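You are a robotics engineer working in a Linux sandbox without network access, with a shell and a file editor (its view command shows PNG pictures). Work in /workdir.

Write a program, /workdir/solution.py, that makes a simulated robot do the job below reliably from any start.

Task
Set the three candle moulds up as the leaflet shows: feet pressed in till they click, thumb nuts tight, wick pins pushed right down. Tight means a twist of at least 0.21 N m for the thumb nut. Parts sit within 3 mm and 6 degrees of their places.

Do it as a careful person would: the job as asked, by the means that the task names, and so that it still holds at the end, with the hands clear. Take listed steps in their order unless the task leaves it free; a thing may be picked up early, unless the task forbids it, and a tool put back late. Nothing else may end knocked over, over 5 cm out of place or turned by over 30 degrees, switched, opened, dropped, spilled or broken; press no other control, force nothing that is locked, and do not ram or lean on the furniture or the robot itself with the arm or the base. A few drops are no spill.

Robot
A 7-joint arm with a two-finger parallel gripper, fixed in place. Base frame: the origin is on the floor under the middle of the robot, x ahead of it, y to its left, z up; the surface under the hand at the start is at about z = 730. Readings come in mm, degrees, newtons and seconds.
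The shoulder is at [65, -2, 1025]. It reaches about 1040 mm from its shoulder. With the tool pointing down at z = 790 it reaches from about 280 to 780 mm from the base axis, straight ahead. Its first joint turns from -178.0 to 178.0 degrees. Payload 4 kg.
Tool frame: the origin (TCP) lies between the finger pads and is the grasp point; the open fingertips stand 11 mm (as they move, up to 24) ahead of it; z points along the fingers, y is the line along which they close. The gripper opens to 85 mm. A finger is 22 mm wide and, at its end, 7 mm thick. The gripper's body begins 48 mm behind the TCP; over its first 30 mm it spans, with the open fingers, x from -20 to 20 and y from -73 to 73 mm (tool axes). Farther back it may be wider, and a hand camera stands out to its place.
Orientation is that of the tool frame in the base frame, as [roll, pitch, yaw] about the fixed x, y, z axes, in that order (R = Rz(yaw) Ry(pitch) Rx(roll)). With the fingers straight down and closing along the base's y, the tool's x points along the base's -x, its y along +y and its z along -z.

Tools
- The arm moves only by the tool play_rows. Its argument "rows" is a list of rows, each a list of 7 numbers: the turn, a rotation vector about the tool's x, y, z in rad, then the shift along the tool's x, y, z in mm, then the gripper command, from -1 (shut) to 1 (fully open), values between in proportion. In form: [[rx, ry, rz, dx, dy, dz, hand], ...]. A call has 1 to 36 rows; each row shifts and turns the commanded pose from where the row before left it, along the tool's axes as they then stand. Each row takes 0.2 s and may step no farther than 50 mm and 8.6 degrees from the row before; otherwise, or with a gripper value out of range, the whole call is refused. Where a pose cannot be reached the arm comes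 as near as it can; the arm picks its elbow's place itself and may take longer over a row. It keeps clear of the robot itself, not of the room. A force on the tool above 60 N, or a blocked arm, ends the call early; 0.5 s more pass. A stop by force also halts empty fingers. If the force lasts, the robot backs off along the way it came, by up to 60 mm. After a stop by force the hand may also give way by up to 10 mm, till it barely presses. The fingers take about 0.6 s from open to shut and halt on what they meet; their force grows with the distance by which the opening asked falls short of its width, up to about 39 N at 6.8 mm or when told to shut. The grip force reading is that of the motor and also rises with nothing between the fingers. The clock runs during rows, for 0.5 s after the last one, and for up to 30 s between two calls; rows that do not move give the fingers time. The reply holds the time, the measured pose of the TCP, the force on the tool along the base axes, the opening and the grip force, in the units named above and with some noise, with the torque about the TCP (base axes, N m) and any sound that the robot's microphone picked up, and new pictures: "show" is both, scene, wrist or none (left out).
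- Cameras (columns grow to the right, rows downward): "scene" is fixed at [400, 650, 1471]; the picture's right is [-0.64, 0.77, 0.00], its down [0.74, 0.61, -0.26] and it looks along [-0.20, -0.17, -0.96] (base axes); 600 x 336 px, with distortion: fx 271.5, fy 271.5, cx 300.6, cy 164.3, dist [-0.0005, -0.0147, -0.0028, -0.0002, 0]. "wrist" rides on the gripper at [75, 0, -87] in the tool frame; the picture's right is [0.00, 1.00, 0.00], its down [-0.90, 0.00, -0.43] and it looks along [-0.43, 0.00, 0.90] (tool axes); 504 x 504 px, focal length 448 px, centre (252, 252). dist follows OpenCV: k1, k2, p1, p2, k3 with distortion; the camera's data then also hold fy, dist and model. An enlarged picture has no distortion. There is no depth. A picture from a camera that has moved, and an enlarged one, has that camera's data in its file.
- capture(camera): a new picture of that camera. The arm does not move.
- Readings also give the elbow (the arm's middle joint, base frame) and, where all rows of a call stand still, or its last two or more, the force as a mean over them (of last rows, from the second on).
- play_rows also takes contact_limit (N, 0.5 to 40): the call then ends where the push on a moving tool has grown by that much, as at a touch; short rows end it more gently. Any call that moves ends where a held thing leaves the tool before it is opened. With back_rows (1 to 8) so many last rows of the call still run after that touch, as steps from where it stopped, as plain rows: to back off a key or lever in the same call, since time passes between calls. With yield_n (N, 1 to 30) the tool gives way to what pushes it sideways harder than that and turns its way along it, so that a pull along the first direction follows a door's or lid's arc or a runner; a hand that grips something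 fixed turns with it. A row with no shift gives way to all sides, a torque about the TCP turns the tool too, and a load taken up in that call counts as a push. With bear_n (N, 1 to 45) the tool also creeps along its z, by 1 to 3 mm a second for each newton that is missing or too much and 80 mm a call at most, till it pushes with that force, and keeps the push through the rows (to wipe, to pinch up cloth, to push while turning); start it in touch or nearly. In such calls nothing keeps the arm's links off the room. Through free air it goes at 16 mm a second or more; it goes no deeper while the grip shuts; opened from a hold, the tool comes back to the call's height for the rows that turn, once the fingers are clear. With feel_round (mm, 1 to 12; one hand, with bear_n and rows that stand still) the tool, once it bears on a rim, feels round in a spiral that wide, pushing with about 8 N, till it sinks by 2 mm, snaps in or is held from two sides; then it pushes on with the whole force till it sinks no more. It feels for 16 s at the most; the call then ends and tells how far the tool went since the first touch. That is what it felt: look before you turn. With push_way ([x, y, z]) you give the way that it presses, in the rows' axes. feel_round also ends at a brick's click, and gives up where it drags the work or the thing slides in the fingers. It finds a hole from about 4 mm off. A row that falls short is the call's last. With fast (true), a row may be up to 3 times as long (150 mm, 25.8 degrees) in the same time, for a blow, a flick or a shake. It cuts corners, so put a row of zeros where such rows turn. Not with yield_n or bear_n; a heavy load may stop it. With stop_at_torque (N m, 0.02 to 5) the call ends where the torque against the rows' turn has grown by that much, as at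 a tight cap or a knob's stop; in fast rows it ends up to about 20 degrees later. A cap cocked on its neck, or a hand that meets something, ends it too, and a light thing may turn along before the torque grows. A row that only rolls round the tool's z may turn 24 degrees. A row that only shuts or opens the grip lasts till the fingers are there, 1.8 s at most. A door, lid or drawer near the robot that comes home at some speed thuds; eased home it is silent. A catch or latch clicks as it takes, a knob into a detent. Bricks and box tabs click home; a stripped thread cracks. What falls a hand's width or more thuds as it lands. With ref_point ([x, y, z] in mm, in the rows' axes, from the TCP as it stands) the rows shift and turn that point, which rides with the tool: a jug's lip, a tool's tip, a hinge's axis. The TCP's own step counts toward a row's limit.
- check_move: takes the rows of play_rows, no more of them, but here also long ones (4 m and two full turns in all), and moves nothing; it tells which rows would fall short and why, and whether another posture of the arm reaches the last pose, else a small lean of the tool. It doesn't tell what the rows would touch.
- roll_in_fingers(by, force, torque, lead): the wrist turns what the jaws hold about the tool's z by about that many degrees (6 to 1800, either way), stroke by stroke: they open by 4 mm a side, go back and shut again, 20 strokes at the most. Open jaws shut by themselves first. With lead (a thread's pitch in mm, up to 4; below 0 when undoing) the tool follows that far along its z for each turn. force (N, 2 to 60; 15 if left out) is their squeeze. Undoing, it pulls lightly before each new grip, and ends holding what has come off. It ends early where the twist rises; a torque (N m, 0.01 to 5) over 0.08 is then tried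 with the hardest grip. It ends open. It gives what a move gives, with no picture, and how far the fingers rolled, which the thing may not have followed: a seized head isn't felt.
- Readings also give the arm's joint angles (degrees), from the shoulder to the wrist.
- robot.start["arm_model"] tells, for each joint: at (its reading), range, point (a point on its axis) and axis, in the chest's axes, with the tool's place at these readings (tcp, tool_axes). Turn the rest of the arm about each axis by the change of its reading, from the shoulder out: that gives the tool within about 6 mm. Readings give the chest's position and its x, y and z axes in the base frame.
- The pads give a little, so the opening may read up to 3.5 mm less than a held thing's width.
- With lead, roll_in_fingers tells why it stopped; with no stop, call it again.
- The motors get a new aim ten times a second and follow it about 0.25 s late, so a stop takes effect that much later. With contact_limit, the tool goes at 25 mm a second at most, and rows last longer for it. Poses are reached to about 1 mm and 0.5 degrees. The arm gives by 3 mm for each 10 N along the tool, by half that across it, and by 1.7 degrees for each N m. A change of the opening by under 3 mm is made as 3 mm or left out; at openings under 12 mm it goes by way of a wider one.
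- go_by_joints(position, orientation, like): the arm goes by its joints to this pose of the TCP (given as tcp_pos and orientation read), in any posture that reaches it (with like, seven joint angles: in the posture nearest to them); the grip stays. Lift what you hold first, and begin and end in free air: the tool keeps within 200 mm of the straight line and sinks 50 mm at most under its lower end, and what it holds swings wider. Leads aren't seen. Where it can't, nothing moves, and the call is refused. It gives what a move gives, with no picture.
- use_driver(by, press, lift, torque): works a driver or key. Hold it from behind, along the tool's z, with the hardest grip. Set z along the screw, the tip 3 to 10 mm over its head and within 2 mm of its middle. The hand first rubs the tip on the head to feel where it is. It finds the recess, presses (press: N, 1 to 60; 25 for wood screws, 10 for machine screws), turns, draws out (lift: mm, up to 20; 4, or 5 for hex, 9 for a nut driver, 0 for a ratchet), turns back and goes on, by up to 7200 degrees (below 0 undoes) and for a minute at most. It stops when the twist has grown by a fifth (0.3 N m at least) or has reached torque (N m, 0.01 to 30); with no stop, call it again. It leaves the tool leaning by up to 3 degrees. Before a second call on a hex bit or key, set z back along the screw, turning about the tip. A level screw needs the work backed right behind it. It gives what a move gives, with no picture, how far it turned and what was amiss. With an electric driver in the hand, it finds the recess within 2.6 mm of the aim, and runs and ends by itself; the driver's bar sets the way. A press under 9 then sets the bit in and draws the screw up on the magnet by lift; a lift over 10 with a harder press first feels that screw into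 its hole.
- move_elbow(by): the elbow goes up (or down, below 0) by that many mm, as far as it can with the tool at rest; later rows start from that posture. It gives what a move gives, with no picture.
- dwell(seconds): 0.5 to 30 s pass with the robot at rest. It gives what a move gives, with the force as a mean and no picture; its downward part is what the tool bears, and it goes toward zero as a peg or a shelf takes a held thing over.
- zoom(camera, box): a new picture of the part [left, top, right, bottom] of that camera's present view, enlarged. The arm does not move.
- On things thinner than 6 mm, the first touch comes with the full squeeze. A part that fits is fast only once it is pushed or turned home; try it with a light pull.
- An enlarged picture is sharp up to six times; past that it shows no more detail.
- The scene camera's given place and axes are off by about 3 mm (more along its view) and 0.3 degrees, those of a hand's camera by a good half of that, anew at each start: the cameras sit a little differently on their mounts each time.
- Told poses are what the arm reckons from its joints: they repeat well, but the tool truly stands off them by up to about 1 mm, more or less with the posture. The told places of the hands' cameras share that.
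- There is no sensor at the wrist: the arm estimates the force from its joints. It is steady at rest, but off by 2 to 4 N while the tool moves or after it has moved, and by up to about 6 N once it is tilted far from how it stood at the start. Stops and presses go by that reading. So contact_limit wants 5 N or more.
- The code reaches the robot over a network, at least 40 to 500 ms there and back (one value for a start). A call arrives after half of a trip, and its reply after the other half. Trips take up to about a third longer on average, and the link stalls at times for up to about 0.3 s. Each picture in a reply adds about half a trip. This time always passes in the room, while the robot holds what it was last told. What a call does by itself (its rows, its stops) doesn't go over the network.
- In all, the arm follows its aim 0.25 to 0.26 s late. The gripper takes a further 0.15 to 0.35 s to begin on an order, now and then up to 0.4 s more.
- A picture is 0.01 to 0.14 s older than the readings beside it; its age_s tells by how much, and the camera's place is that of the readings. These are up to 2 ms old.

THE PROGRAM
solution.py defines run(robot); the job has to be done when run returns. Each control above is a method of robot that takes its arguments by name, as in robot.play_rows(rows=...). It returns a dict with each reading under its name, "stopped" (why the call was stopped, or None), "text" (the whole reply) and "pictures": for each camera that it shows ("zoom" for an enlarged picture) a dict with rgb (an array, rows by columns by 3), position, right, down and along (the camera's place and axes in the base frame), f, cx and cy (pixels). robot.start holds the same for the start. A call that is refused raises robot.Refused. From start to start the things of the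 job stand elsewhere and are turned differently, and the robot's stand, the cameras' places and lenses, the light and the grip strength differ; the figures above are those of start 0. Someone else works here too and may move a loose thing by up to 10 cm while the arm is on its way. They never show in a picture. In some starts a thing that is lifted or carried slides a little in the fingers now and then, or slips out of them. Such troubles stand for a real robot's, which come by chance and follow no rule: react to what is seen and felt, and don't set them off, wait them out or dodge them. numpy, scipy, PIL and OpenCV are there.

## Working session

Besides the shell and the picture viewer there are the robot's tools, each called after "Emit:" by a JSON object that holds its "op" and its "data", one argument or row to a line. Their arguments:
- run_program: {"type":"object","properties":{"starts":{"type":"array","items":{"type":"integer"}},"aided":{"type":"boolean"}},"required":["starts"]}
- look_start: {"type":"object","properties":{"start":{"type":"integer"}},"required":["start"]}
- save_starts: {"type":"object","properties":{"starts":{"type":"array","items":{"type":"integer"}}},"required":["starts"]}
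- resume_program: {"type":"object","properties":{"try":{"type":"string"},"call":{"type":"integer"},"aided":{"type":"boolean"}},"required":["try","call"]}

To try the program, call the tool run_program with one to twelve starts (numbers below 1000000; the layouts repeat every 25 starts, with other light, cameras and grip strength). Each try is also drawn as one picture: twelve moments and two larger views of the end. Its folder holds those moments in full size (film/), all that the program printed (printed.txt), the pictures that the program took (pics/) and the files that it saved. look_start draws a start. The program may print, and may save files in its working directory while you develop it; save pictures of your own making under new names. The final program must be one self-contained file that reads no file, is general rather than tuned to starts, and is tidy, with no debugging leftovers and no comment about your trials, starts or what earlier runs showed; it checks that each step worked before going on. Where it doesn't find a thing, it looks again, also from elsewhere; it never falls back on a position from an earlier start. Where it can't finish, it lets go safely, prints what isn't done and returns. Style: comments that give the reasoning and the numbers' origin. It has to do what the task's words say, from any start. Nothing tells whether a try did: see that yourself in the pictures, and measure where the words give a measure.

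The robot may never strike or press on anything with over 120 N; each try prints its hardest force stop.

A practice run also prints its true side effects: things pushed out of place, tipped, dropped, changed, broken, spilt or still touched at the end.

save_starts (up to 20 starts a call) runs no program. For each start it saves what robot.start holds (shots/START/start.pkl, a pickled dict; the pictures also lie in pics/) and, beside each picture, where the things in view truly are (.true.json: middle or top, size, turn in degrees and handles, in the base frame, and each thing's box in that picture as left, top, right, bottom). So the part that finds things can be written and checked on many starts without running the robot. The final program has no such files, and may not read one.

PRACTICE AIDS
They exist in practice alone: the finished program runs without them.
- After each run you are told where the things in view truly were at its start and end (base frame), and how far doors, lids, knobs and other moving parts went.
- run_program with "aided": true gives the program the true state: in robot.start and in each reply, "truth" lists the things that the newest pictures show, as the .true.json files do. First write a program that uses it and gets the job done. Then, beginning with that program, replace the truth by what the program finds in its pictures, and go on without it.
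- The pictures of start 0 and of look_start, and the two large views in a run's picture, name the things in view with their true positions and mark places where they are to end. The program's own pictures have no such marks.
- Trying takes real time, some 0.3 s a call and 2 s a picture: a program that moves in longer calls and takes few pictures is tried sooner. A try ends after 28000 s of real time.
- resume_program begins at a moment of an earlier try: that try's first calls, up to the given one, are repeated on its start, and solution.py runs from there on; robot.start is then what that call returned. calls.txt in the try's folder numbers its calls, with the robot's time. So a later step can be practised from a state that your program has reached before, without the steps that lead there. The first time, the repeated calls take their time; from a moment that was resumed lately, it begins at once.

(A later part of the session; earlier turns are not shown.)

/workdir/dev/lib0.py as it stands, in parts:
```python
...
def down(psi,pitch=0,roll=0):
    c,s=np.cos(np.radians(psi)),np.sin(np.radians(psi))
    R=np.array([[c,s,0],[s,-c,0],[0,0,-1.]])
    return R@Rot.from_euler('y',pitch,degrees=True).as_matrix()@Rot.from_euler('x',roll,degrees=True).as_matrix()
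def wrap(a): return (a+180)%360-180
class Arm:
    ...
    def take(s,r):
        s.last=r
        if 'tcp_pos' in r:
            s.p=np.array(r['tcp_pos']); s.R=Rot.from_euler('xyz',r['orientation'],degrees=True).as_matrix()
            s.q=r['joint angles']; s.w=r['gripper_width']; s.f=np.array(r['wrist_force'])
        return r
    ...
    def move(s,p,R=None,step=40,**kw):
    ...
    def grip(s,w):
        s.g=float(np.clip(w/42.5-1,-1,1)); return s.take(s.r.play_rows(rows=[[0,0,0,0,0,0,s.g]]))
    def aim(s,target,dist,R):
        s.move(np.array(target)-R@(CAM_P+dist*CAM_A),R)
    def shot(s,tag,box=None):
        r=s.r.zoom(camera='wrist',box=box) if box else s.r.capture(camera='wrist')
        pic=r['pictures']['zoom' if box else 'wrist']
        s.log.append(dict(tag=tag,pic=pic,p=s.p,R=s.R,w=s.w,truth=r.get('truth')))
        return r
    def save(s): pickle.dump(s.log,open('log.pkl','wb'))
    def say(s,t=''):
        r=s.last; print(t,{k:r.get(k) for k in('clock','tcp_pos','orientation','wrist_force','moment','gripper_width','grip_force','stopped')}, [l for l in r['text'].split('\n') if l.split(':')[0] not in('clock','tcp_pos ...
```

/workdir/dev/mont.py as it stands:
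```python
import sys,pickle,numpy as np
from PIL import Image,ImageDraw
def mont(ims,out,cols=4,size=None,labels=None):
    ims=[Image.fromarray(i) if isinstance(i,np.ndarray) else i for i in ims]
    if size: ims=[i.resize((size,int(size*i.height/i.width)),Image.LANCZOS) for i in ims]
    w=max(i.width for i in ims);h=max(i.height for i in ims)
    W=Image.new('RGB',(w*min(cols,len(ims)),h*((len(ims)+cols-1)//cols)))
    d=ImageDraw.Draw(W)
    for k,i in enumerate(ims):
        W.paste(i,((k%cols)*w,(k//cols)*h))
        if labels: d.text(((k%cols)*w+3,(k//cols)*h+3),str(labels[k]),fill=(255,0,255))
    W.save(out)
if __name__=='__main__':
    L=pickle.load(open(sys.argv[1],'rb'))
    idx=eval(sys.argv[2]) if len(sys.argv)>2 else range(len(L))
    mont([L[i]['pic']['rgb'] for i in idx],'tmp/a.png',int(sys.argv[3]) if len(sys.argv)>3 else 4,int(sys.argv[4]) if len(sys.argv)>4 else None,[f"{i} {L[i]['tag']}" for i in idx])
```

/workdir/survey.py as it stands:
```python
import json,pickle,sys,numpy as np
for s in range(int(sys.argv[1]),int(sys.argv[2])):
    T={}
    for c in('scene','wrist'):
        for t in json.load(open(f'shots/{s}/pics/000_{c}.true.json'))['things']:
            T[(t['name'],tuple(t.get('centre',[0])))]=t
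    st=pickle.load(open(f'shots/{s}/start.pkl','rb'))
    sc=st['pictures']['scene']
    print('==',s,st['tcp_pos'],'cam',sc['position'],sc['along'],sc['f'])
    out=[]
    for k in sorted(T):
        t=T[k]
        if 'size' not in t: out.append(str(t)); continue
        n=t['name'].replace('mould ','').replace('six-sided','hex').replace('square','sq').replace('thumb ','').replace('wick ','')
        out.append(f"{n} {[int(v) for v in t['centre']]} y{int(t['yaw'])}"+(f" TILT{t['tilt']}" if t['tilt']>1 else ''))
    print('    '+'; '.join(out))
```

View /workdir/tmp/a.png

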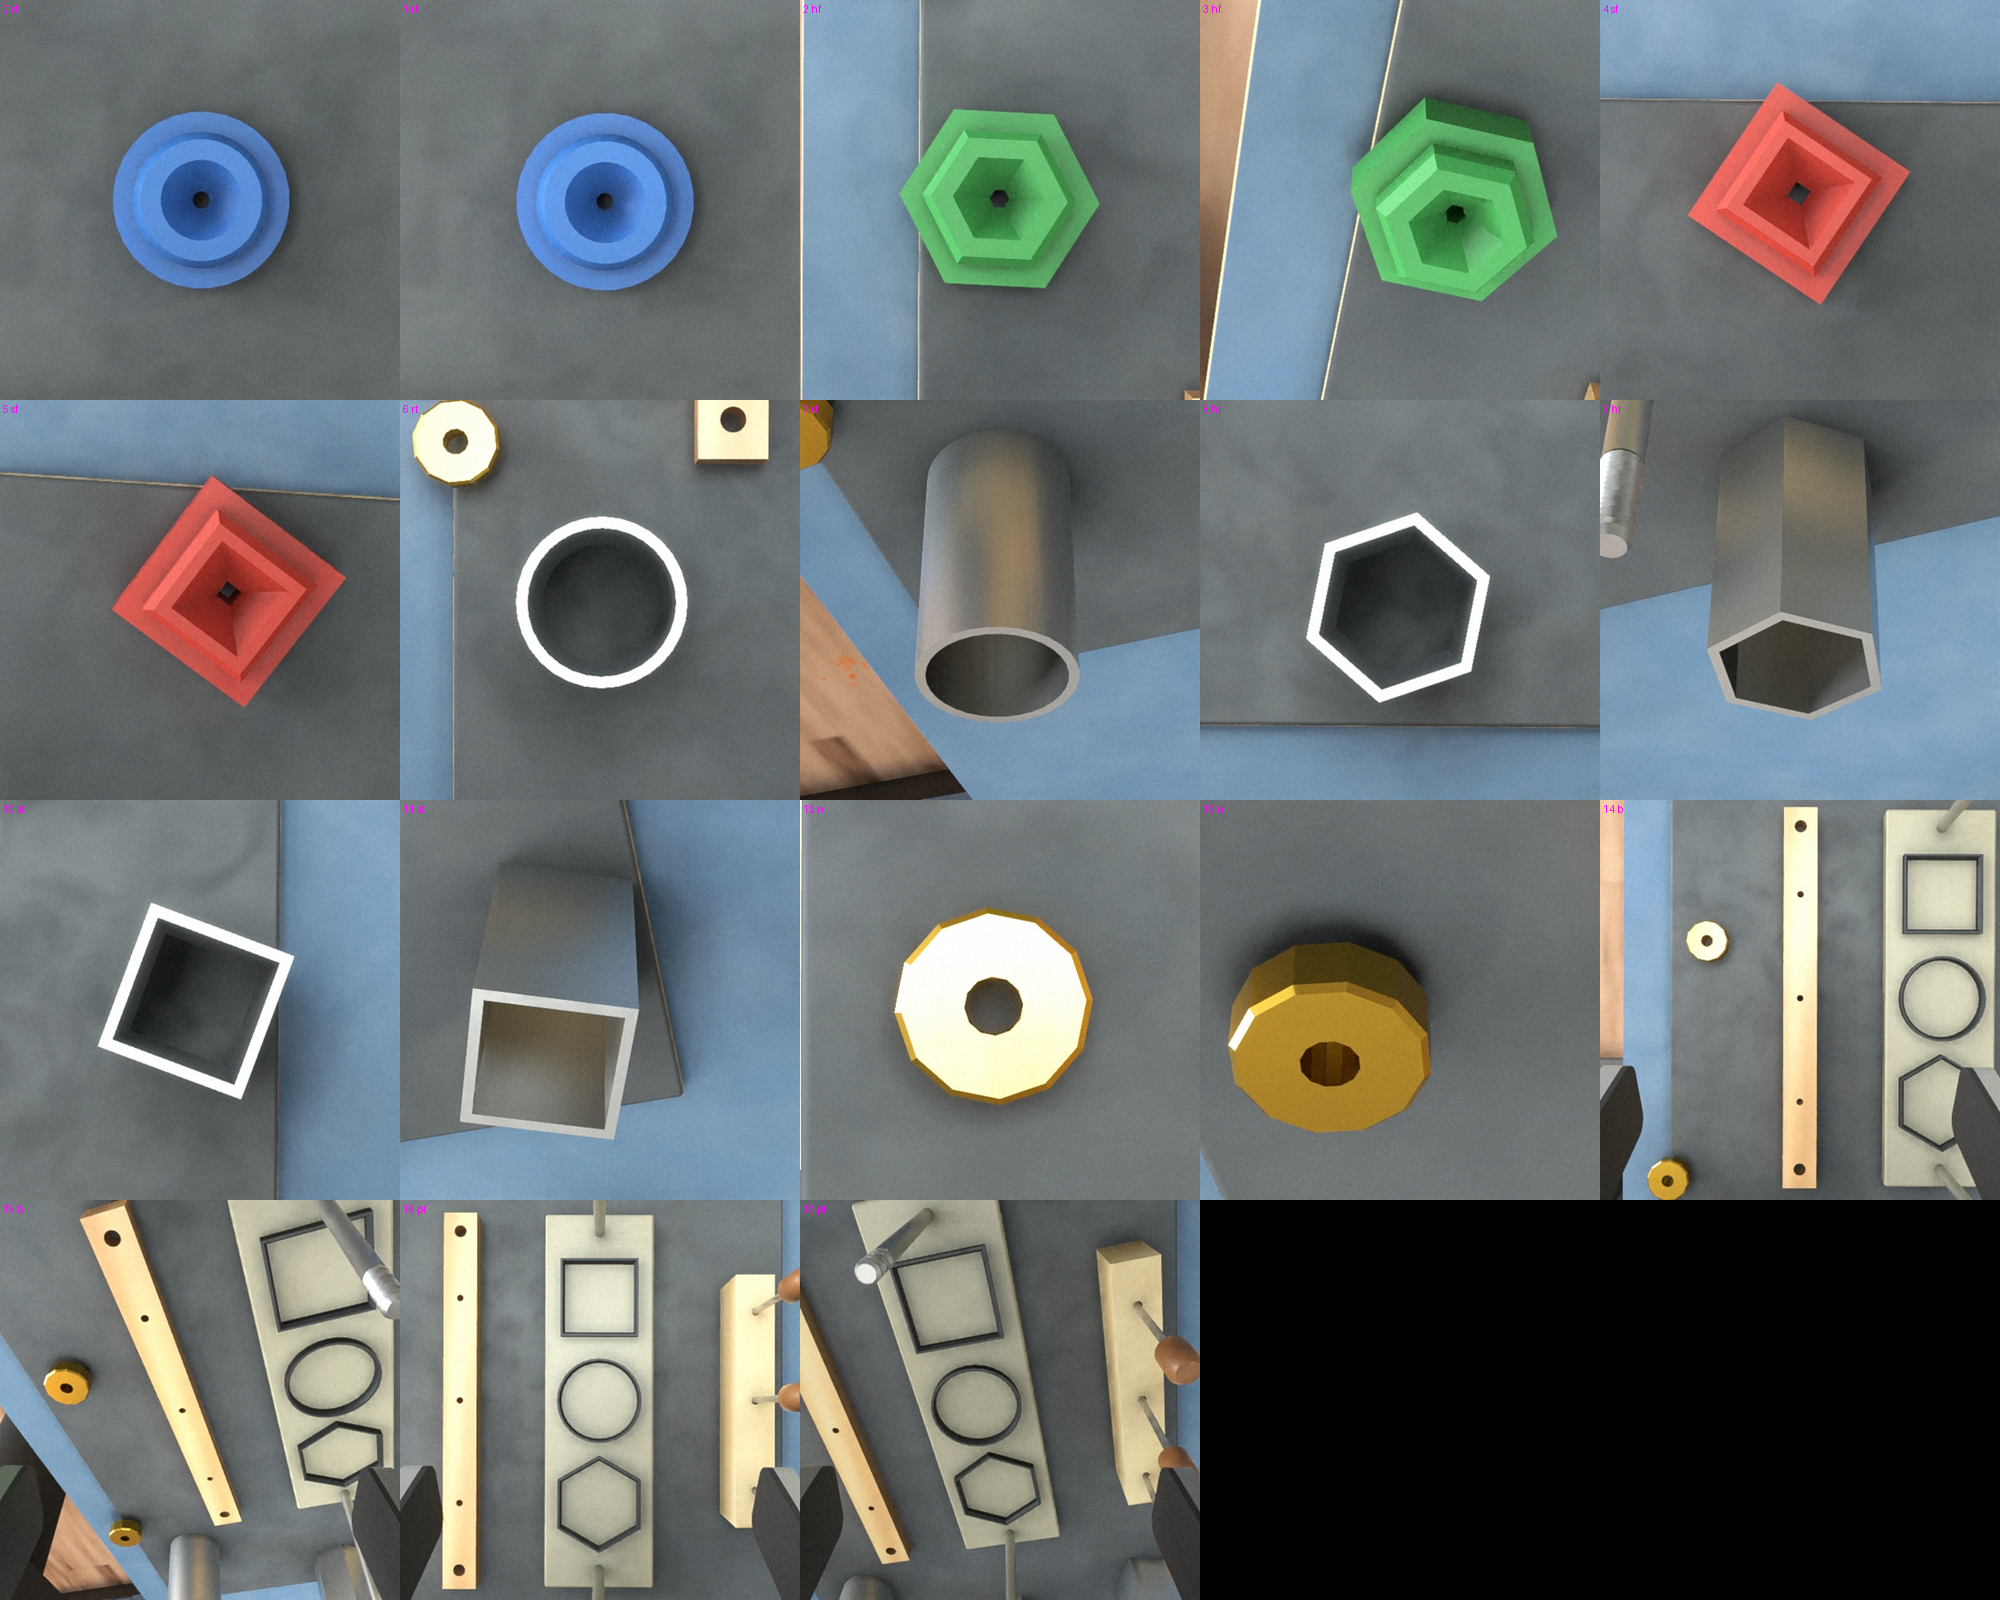

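```bash
cd /workdir
cat > dev/e2.py <<'E'
def run(robot):
    a=Arm(robot)
    def box(h): return [252-h,252-h,252+h,252+h]
    a.move([456,264,1063],down(90))
    T={'rf':([617,577,753],45),'sf':([504,630,753],45),'hf':([376,569,753],45),'post':([550,492,850],70),'pin':([654,430,820],70),'hex':([550,296,750],60),'sq':([550,444,750],60),'rd':([550,370,750],60),'bend':([448,492,750],40),'n':([381,411,747],40)}
    for k,(t,h) in T.items():
        az=np.degrees(np.arctan2(t[1],t[0]))
        for psi,pitch,d in((az,25.4,330),(wrap(az+150),-35,330)):
            a.move([450,330,1040],down(psi,0))
            a.aim(t,d,down(psi,pitch)); a.move(a.p)
            if 'reach' in a.last['text']: a.say(k)
            a.shot(k,box(h))
    a.move([450,330,1040],down(90))
    for w in(85,50,25,0):
        a.grip(w); a.say(); a.shot('fing%d'%w)
    a.grip(85)
    # how moves settle
    P=np.array([500,330,950.]);R=down(90)
    for i in range(4):
        a.move(P,R); print(np.round(a.p-P,1),np.round(np.degrees(Rot.from_matrix(a.R@R.T).as_rotvec()),2),a.f)
    for i in range(3):
        a.take(robot.play_rows(rows=[[0,0,0,0,0,0,1]])); print('z',np.round(a.p-P,1),a.f)
    for i in range(6):
        a.take(robot.play_rows(rows=[[0,0,0,0.3,0,0,1]])); print('s',np.round(a.p-P,1),a.f)
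    print(robot.check_move(rows=[[0,0,0,0,400,0,1],[0,0,0,0,100,0,1]]))
    print(robot.check_move(rows=[[0,0,0,0,40,0,1]]))
    a.save()
E
cat dev/lib0.py dev/e2.py > solution.py
```

```text
(no output)
```

Emit:
{"op": "run_program", "data": {
  "starts": [10]
}}

```text
start 10: the program ran to its end; ended at 201 s after 106 calls; force stops 0; side effects: none; picture: runs/006_start10/film.png
truly, at the start (base frame, mm): square mould tube middle [660.0, 156.0, 779.0], turned 160.0 degrees; wick pin middle [654.0, 430.0, 799.0], turned -90.0 degrees; round mould tube middle [403.0, 183.0, 779.0], turned -102.0 degrees; wick pin middle [654.0, 371.0, 799.0], turned -90.0 degrees; six-sided mould tube middle [538.0, 123.0, 779.0], turned 139.0 degrees; wick pin middle [654.0, 309.0, 799.0], turned -90.0 degrees; wick bridge middle [448.0, 370.0, 746.0], turned -90.0 degrees; square mould foot middle [504.0, 630.0, 753.0], turned -33.0 degrees; round mould foot middle [617.0, 577.0, 753.0], turned -139.0 degrees; six-sided mould foot middle [376.0, 569.0, 753.0], turned 57.0 degrees; thumb nut middle [381.0, 411.0, 747.0], turned 139.0 degrees; thumb nut middle [353.0, 238.0, 747.0], turned -84.0 degrees; mould base plate middle [550.0, 370.0, 809.0], turned -90.0 degrees; candle mould board middle [520.0, 370.0, 754.0], turned -90.0 degrees
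truly, at the end (base frame, mm): square mould tube middle [660.0, 156.0, 779.0], turned 160.0 degrees; wick pin middle [654.0, 430.0, 799.0], turned -90.0 degrees; round mould tube middle [403.0, 183.0, 779.0], turned -102.0 degrees; wick pin middle [654.0, 371.0, 799.0], turned -90.0 degrees; six-sided mould tube middle [538.0, 123.0, 779.0], turned 139.0 degrees; wick pin middle [654.0, 309.0, 799.0], turned -90.0 degrees; wick bridge middle [448.0, 370.0, 746.0], turned -90.0 degrees; square mould foot middle [504.0, 630.0, 753.0], turned -33.0 degrees; round mould foot middle [617.0, 577.0, 753.0], turned -139.0 degrees; six-sided mould foot middle [376.0, 569.0, 753.0], turned 57.0 degrees; thumb nut middle [381.0, 411.0, 747.0], turned 139.0 degrees; thumb nut middle [353.0, 238.0, 747.0], turned -84.0 degrees; mould base plate middle [550.0, 370.0, 809.0], turned -90.0 degrees; candle mould board middle [520.0, 370.0, 754.0], turned -90.0 degrees; candle mould leaflet middle [865.0, 422.0, 863.0], turned -102.0 degrees; candle tin lid middle [780.0, 110.0, 737.0], turned -90.0 degrees
 {'clock': 180.9, 'tcp_pos': [449.7, 330.7, 1040.0], 'orientation': [-179.8, 0.2, 90.0], 'wrist_force': [1.4, -0.2, 0.2], 'moment': [0.16, 0.12, -0.04], 'gripper_width': 85.2, 'grip_force': 0.0, 'stopped': None} ['mean force: [1.31, 0.02, 0.38]', "joints allow a turn about the tool's z of: [270.0, -160.0]"]
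 {'clock': 182.5, 'tcp_pos': [449.7, 330.7, 1040.0], 'orientation': [-179.8, 0.2, 90.0], 'wrist_force': [1.3, 0.0, 0.5], 'moment': [0.13, 0.11, -0.04], 'gripper_width': 50.0, 'grip_force': 0.1, 'stopped': None} ['mean force: [1.32, 0.02, 0.37]', "joints allow a turn about the tool's z of: [270.0, -160.0]"]
 {'clock': 184.2, 'tcp_pos': [449.7, 330.7, 1040.0], 'orientation': [-179.8, 0.2, 90.0], 'wrist_force': [1.3, 0.2, 0.3], 'moment': [0.11, 0.1, -0.04], 'gripper_width': 25.2, 'grip_force': 0.1, 'stopped': None} ['mean force: [1.31, 0.05, 0.4]', "joints allow a turn about the tool's z of: [270.0, -160.0]"]
 {'clock': 185.8, 'tcp_pos': [449.7, 330.7, 1040.0], 'orientation': [-179.8, 0.2, 90.0], 'wrist_force': [1.2, 0.1, 0.4], 'moment': [0.12, 0.09, -0.04], 'gripper_width': 0.0, 'grip_force': 32.5, 'stopped': None} ['mean force: [1.28, 0.04, 0.39]', "joints allow a turn about the tool's z of: [270.0, -160.0]"]
[ 0.  -0.1  0.5] [0.1 0.  0.1] [ 0.3 -0.1  0.2]
[ 0.4  0.  -0.3] [ 0.1 -0.1 -0. ] [-0.7 -0.8  0.8]
[ 0.3  0.2 -0.3] [ 0.1 -0.2 -0. ] [-0.5 -0.7  1.1]
[-0.8  0.   0.6] [ 0.1 -0.2  0.1] [-0.1 -0.6 -0.3]
z [-0.7  0.   0.6] [ 0.  -0.5 -0.4]
z [-0.8 -0.1  0.6] [-0.1 -0.4 -0.3]
z [-0.7 -0.1  0.6] [ 0.  -0.5 -0.2]
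s [-0.8 -0.1  0.6] [-0.2 -0.8 -0.4]
s [-0.8 -0.1  0.6] [ 0.1 -0.5 -0.1]
s [-0.8 -0.1  0.6] [-0.1 -0.6 -0.2]
s [-0.8  1.1  0.7] [ 0.   0.6 -0.1]
s [-0.8  1.   0.6] [ 0.2  0.5 -0.1]
s [-0.8  1.   0.7] [0.3 0.3 0.1]
{'stopped': None, 'text': 'would fall short: row 1, 2 (row 1: joint 4 at its end (1 is at the shoulder); short by 226.0 mm and 0.0 degrees; no clear posture reaches the last pose from here)', 'would fall short': 'row 1, 2 (row 1: joint 4 at its end (1 is at the shoulder); short by 226.0 mm and 0.0 degrees; no clear posture reaches the last pose from here)', 'pictures': {}}
{'stopped': None, 'text': 'every row is in reach', 'every row is in reach': '', 'pictures': {}}
```

```bash
cd /workdir; python3 dev/mont.py runs/006_start10/log.pkl '[1,3,5,7,9,8,11,13,15,17,19,10,20,21,23]' 5 400
```

```text
(no output)
```

View /workdir/tmp/a.png

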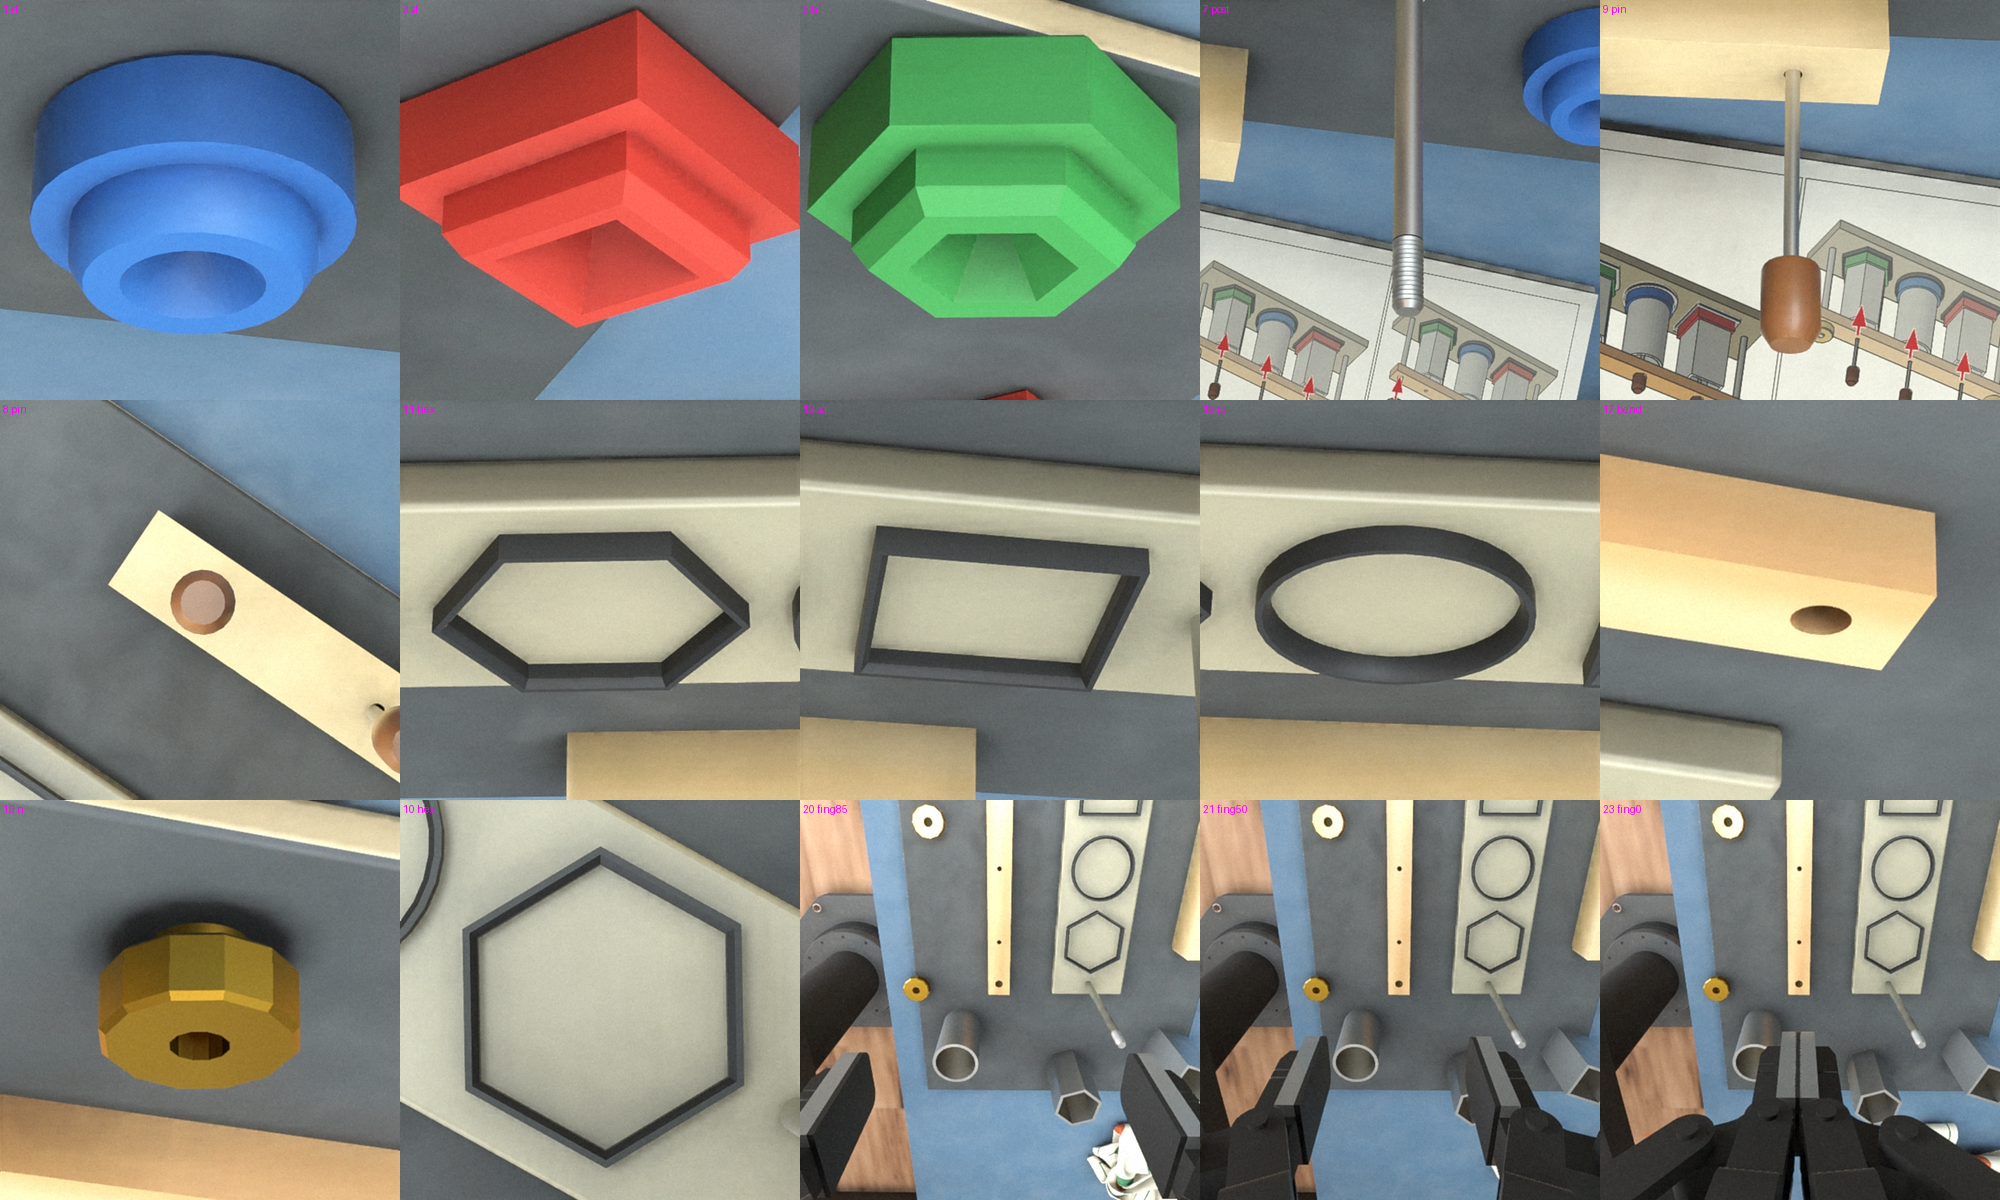

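```bash
cd /workdir; cat > dev/core0.py <<'E'
import numpy as np, cv2, pickle
from scipy.spatial.transform import Rotation as Rot
from scipy.optimize import least_squares
def unit(v): return v/np.maximum(np.linalg.norm(v,axis=-1,keepdims=True),1e-9)
def pose(p=(0,0,0),R=np.eye(3)):
    T=np.eye(4);T[:3,:3]=R;T[:3,3]=p;return T
def rz(a): return Rot.from_euler('z',a,degrees=True).as_matrix()
def app(T,P): return P@T[:3,:3].T+T[:3,3]
def lathe(n,profile,x=0,stretch=(1,1),gap=2.0,counts=None):
    a=2*np.pi*(np.arange(n)+(0.5 if n==4 else 0))/n
    ring=np.c_[np.cos(a),np.sin(a)]/np.cos(np.pi/n)
    V=np.array([np.c_[ring*r*stretch+[x,0],np.full(n,z)] for r,z in profile])
    W=np.roll(V,-1,1)
    Q=np.stack([V[:-1],W[:-1],W[1:],V[1:]],2)
    N=unit(np.cross(Q[:,:,2]-Q[:,:,0],Q[:,:,3]-Q[:,:,1]))
    E=[]
    for i in range(1,len(profile)-1):
        for k in range(n): E.append((V[i,k],W[i,k],N[i-1,k],N[i,k]))
    for i in range(len(profile)-1):
        for k in range(n): E.append((V[i,k],V[i+1,k],N[i,k-1],N[i,k]))
    return Q.reshape(-1,4,3),np.array(E)
class Shape:
    def __init__(s,pieces,gap=2.0,like=None):
        s.quads=np.concatenate([p[0] for p in pieces]);E=np.concatenate([p[1] for p in pieces])
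        L=np.linalg.norm(E[:,1]-E[:,0],axis=1);c=(E[:,2]*E[:,3]).sum(1)
        s.cnt=like.cnt if like else np.where(c>0.9999,0,np.maximum(1,np.round(L/gap))).astype(int)
        i=np.repeat(np.arange(len(E)),s.cnt);t=np.concatenate([(np.arange(k)+.5)/k for k in s.cnt if k])
        s.P=E[i,0]+t[:,None]*(E[i,1]-E[i,0]);s.T=unit(E[i,1]-E[i,0]);s.n1=E[i,2];s.n2=E[i,3];s.sharp=c[i]<0.93
def hidden(P,eye,quads):
    q=quads-eye;n=np.cross(q[:,2]-q[:,0],q[:,3]-q[:,1]);h=(n*q[:,0]).sum(1);f=h<0
    q,n,h=q[f],n[f],h[f];d=P-eye
    e=np.cross(q,np.roll(q,-1,1))
    ins=((d@e.reshape(-1,3).T).reshape(len(P),-1,4)<=1e-6).all(2)
    return (ins&((d*(1-0.5/np.linalg.norm(d,axis=1))[:,None])@n.T<h)).any(1)
class View:
    def __init__(s,pic):
        s.rgb=pic['rgb'];s.f=pic['f'];s.c=np.array([pic['cx'],pic['cy']])-0.5
        u,_,vt=np.linalg.svd(np.c_[pic['right'],pic['down'],pic['along']])
        s.told=pose(pic['position'],u@vt);s.T=s.told
        s.img=cv2.GaussianBlur(np.sqrt(s.rgb.astype(np.float32))*16,(0,0),0.8)
    def proj(s,P,T=None):
        T=s.T if T is None else T
        q=(P-T[:3,3])@T[:3,:3];return q[:,:2]/q[:,2:]*s.f+s.c
def visible(sh,T,v):
    eye=app(np.linalg.inv(T),v.T[:3,3]);d=eye-sh.P
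    a=(d*sh.n1).sum(1)>0;b=(d*sh.n2).sum(1)>0
    i=np.flatnonzero(np.where(sh.sharp,a|b,a!=b))
    uv=v.proj(app(T,sh.P[i]));i=i[((uv>3)&(uv<np.array(v.rgb.shape[1::-1])-4)).all(1)]
    return i[~hidden(sh.P[i],eye,sh.quads)] if len(i) else i
def match(sh,T,v,L):
    i=visible(sh,T,v)
    if not len(i): return i,np.zeros((0,2)),np.zeros((0,2))
    P=app(T,sh.P[i]);uv=v.proj(P);t=unit(v.proj(app(T,sh.P[i]+.1*sh.T[i]))-uv);n=t[:,::-1]*[1,-1]
    s=np.arange(-L-2,L+3);pr=0
    for k in(-1.5,0,1.5):
        g=(uv+k*t)[:,None]+s[None,:,None]*n[:,None];pr=pr+cv2.remap(v.img,g.astype(np.float32),None,cv2.INTER_LINEAR)/3
    g=np.linalg.norm(pr[:,2:]-pr[:,:-2],axis=2)/2
    pk=(g[:,1:-1]>=g[:,:-2])&(g[:,1:-1]>g[:,2:])&(g[:,1:-1]>1.5)
    sc=pk*np.minimum(g[:,1:-1],6)*np.exp(-(s[2:-2]/L)**2*1.5);j=sc.argmax(1);ok=sc.max(1)>0;r=np.arange(len(j))
    a,b,c=g[r,j],g[r,j+1],g[r,j+2];off=s[j+2]+0.5*(a-c)/np.minimum(a-2*b+c,-1e-6)
    return i[ok],(uv+off[:,None]*n)[ok],n[ok]
def draw(v,items,k=1):
    im=cv2.resize(v.rgb,None,fx=k,fy=k,interpolation=cv2.INTER_CUBIC)
    for sh,T in items:
        for p in v.proj(app(T,sh.P[visible(sh,T,v)])):
            cv2.circle(im,tuple(np.round(((p+.5)*k-.5)*16).astype(int)),12,(255,0,255),-1,cv2.LINE_AA,4)
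    return im
E
cat > dev/geo.py <<'E'
import sys;sys.path.insert(0,'dev')
from core0 import *;from mont import mont
A=pickle.load(open('runs/005_start10/log.pkl','rb'));B=pickle.load(open('runs/006_start10/log.pkl','rb'))
V={}
for e in A+B: V.setdefault(e['tag'],[]).append(View(e['pic']))
G=dict(fr=26,fh=26.5,fs=24.5,fz=18,sp=6.4,cz=24,ch=2,fun=12,top=28,hole=2.3,hz=14,tr=23,th=23.5,ts=21.5,wall=3,tl=80,
 sx=74,sin=.5,sout=3,sz=16,scz=13,sch=2,pz=10,px=122.5,pr=4,ptop=140,bl=137.5,bw=12,bh=14,bx=122.5,br=4.5,bpx=74,bpr=2.2,nr=14,nz=5,nch=1,ntop=16,nb=8,nh=4.2)
def shapes(g,like=None):
    g=type('o',(),g);S={}
    for k,n,r,t in(('r',32,g.fr,g.tr),('h',6,g.fh,g.th),('s',4,g.fs,g.ts)):
        S[k+'f']=[lathe(n,[(0,0),(r,0),(r,g.fz),(r-g.sp,g.fz),(r-g.sp,g.cz),(r-g.sp-g.ch,g.top),(g.fun,g.top),(g.hole,g.hz),(g.hole,0)])]
        S[k+'t']=[lathe(n,[(t-g.wall,1),(t-g.wall,0),(t,0),(t,g.tl),(t-g.wall,g.tl),(t-g.wall,1)])]
    S['pl']=[lathe(n,[(r+g.sout+1,g.pz),(r+g.sout,g.pz),(r+g.sout,g.sz),(r+g.sin+g.sch,g.sz),(r+g.sin,g.scz),(r+g.sin,g.pz),(0,g.pz)],x) for n,r,x in((32,g.fr,0),(6,g.fh,g.sx),(4,g.fs,-g.sx))]
    S['pl']+=[lathe(16,[(g.pr,g.pz),(g.pr,g.ptop-1),(g.pr-1,g.ptop),(0,g.ptop)],x) for x in(g.px,-g.px)]
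    S['b']=[lathe(4,[(0,0),(1,0),(1,g.bh),(0,g.bh)],stretch=(g.bl,g.bw))]+[lathe(16,[(r+.1,g.bh),(r,g.bh),(r,g.bh-.1)],x) for r,x in((g.br,g.bx),(g.br,-g.bx),(g.bpr,0),(g.bpr,g.bpx),(g.bpr,-g.bpx))]
    S['n']=[lathe(12,[(0,0),(g.nb,0),(g.nb,g.nz),(g.nr,g.nz),(g.nr,g.ntop-g.nch),(g.nr-g.nch,g.ntop),(g.nh,g.ntop),(g.nh,0)])]
    return {k:Shape(p,like=like and like[k]) for k,p in S.items()}
X={'rf':[617,577,739,-139],'hf':[376,569,739,57],'sf':[504,630,739,-33],'rt':[403,183,739,-102],'ht':[538,123,739,139],'st':[660,156,739,160],'n':[381,411,739,139],'b':[448,370,739,-90],'pl':[550,370,739,-90]}
use={k:V[k] for k in X};use['pl']=V['pl']+V['hex']+V['sq']+V['rd']+V['post']+V['b'];use['b']=V['b']+V['bend']+V['pl']
allv=[v for l in V.values() for v in l];vid={id(v):i for i,v in enumerate(allv)}
keys=list(G);x0=np.r_[np.zeros(6),np.ravel(list(X.values())),list(G.values()),np.zeros(3*len(allv))].astype(float);x=x0.copy()
def unpack(x):
    D=pose(x[:3],Rot.from_rotvec(x[3:6]/300).as_matrix())
    Ts={k:pose(x[6+4*i:9+4*i],rz(x[9+4*i])) for i,k in enumerate(X)}
    o=6+4*len(X);sh=x[o+len(keys):].reshape(-1,3)
    for v,s in zip(allv,sh): v.T=pose(s)@v.told@D
    return Ts,dict(zip(keys,x[o:o+len(keys)]))
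S0=shapes(G)
for it,L in enumerate([12,10,8,6,5,4,3,3]):
    Ts,g=unpack(x);S=shapes(g,S0)
    M=[(k,v,*match(S[k],Ts[k],v,max(2,int(L*v.f/1345+.5)))) for k in X for v in use[k]]
    sig=np.r_[2,2,2,1,1,1,np.tile([1,1,.3,2],len(X)),np.full(len(keys),.05 if it<2 else 2),np.full(3*len(allv),.3)]
    def res(x):
        Ts,g=unpack(x);S=shapes(g,S0)
        return np.concatenate([((v.proj(app(Ts[k],S[k].P[i]))-uv)*n).sum(1)*330/v.f for k,v,i,uv,n in M])
    for _ in range(2):
        r=res(x);J=np.array([(res(x+1e-3*e)-r)/1e-3 for e in np.eye(len(x))]).T
        for _ in range(4):
            w=1/(1+((r+(J@dx if _ else 0))/(L*.05))**2)/.5**2
            dx=-np.linalg.solve(J.T@(J*w[:,None])+np.diag(1/sig**2),J.T@(w*r)+(x-x0)/sig**2)
        x+=dx
    print(it,np.median(abs(r)).round(3),x[:6].round(2))
Ts,g=unpack(x);S=shapes(g,S0)
print({k:round(float(v),2) for k,v in g.items()});print(x[6:6+36].reshape(-1,4).round(1));print(abs(x[6+36+len(keys):]).mean(), abs(x[6+36+len(keys):]).max())
sel=[('rf',-1),('sf',-1),('hf',-1),('hf',0),('n',-1),('n',0),('pl',3),('pl',5),('pl',2),('pl',9),('b',3),('rt',1)]
mont([draw(use[k][i],[(S[k],Ts[k])]) for k,i in sel],'tmp/a.png',4)
pickle.dump(x[:6],open('tmp/cal10.pkl','wb'))
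E
time python3 dev/geo.py
```

```text
0 0.351 [-0.04  0.11  1.42 -0.14  0.49 -1.23]
1 0.231 [ 0.09  0.09  1.96 -0.27  0.44 -1.45]
2 0.151 [ 0.04 -0.27  0.57 -0.53  0.52 -1.37]
3 0.131 [ 0.02 -0.14  0.53 -0.36  0.58 -1.51]
4 0.108 [ 0.06 -0.06  0.58 -0.3   0.55 -1.35]
5 0.099 [ 0.03 -0.04  0.59 -0.28  0.57 -1.22]
6 0.094 [ 0.06  0.02  0.57 -0.22  0.55 -1.18]
7 0.091 [ 0.07  0.05  0.62 -0.21  0.54 -1.21]
{'fr': 26.92, 'fh': 26.53, 'fs': 24.56, 'fz': 16.77, 'sp': 6.53, 'cz': 23.7, 'ch': 2.49, 'fun': 11.93, 'top': 27.78, 'hole': 2.58, 'hz': 16.31, 'tr': 23.95, 'th': 23.57, 'ts': 21.58, 'wall': 3.22, 'tl': 79.65, 'sx': 74.84, 'sin': 0.62, 'sout': 3.57, 'sz': 17.52, 'scz': 15.35, 'sch': 1.51, 'pz': 11.71, 'px': 123.15, 'pr': 3.9, 'ptop': 139.99, 'bl': 137.43, 'bw': 12.22, 'bh': 13.6, 'bx': 123.74, 'br': 4.13, 'bpx': 74.84, 'bpr': 1.99, 'nr': 14.34, 'nz': 5.34, 'nch': 0.92, 'ntop': 15.57, 'nb': 8.33, 'nh': 4.38}
[[ 617.7  577.5  739.  -139.2]
 [ 376.6  569.5  739.    57.2]
 [ 504.7  630.7  739.   -33.5]
 [ 403.3  183.7  739.  -101.5]
 [ 538.2  123.3  738.8  139.1]
 [ 660.3  156.3  739.   159.9]
 [ 381.3  411.4  739.   135.9]
 [ 448.5  370.5  739.3  -90.1]
 [ 550.4  370.2  739.1  -90.1]]
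0.13038191439774482 0.9042015214445264
real	0m44.461s
user	0m48.182s
sys	0m0.407s
```

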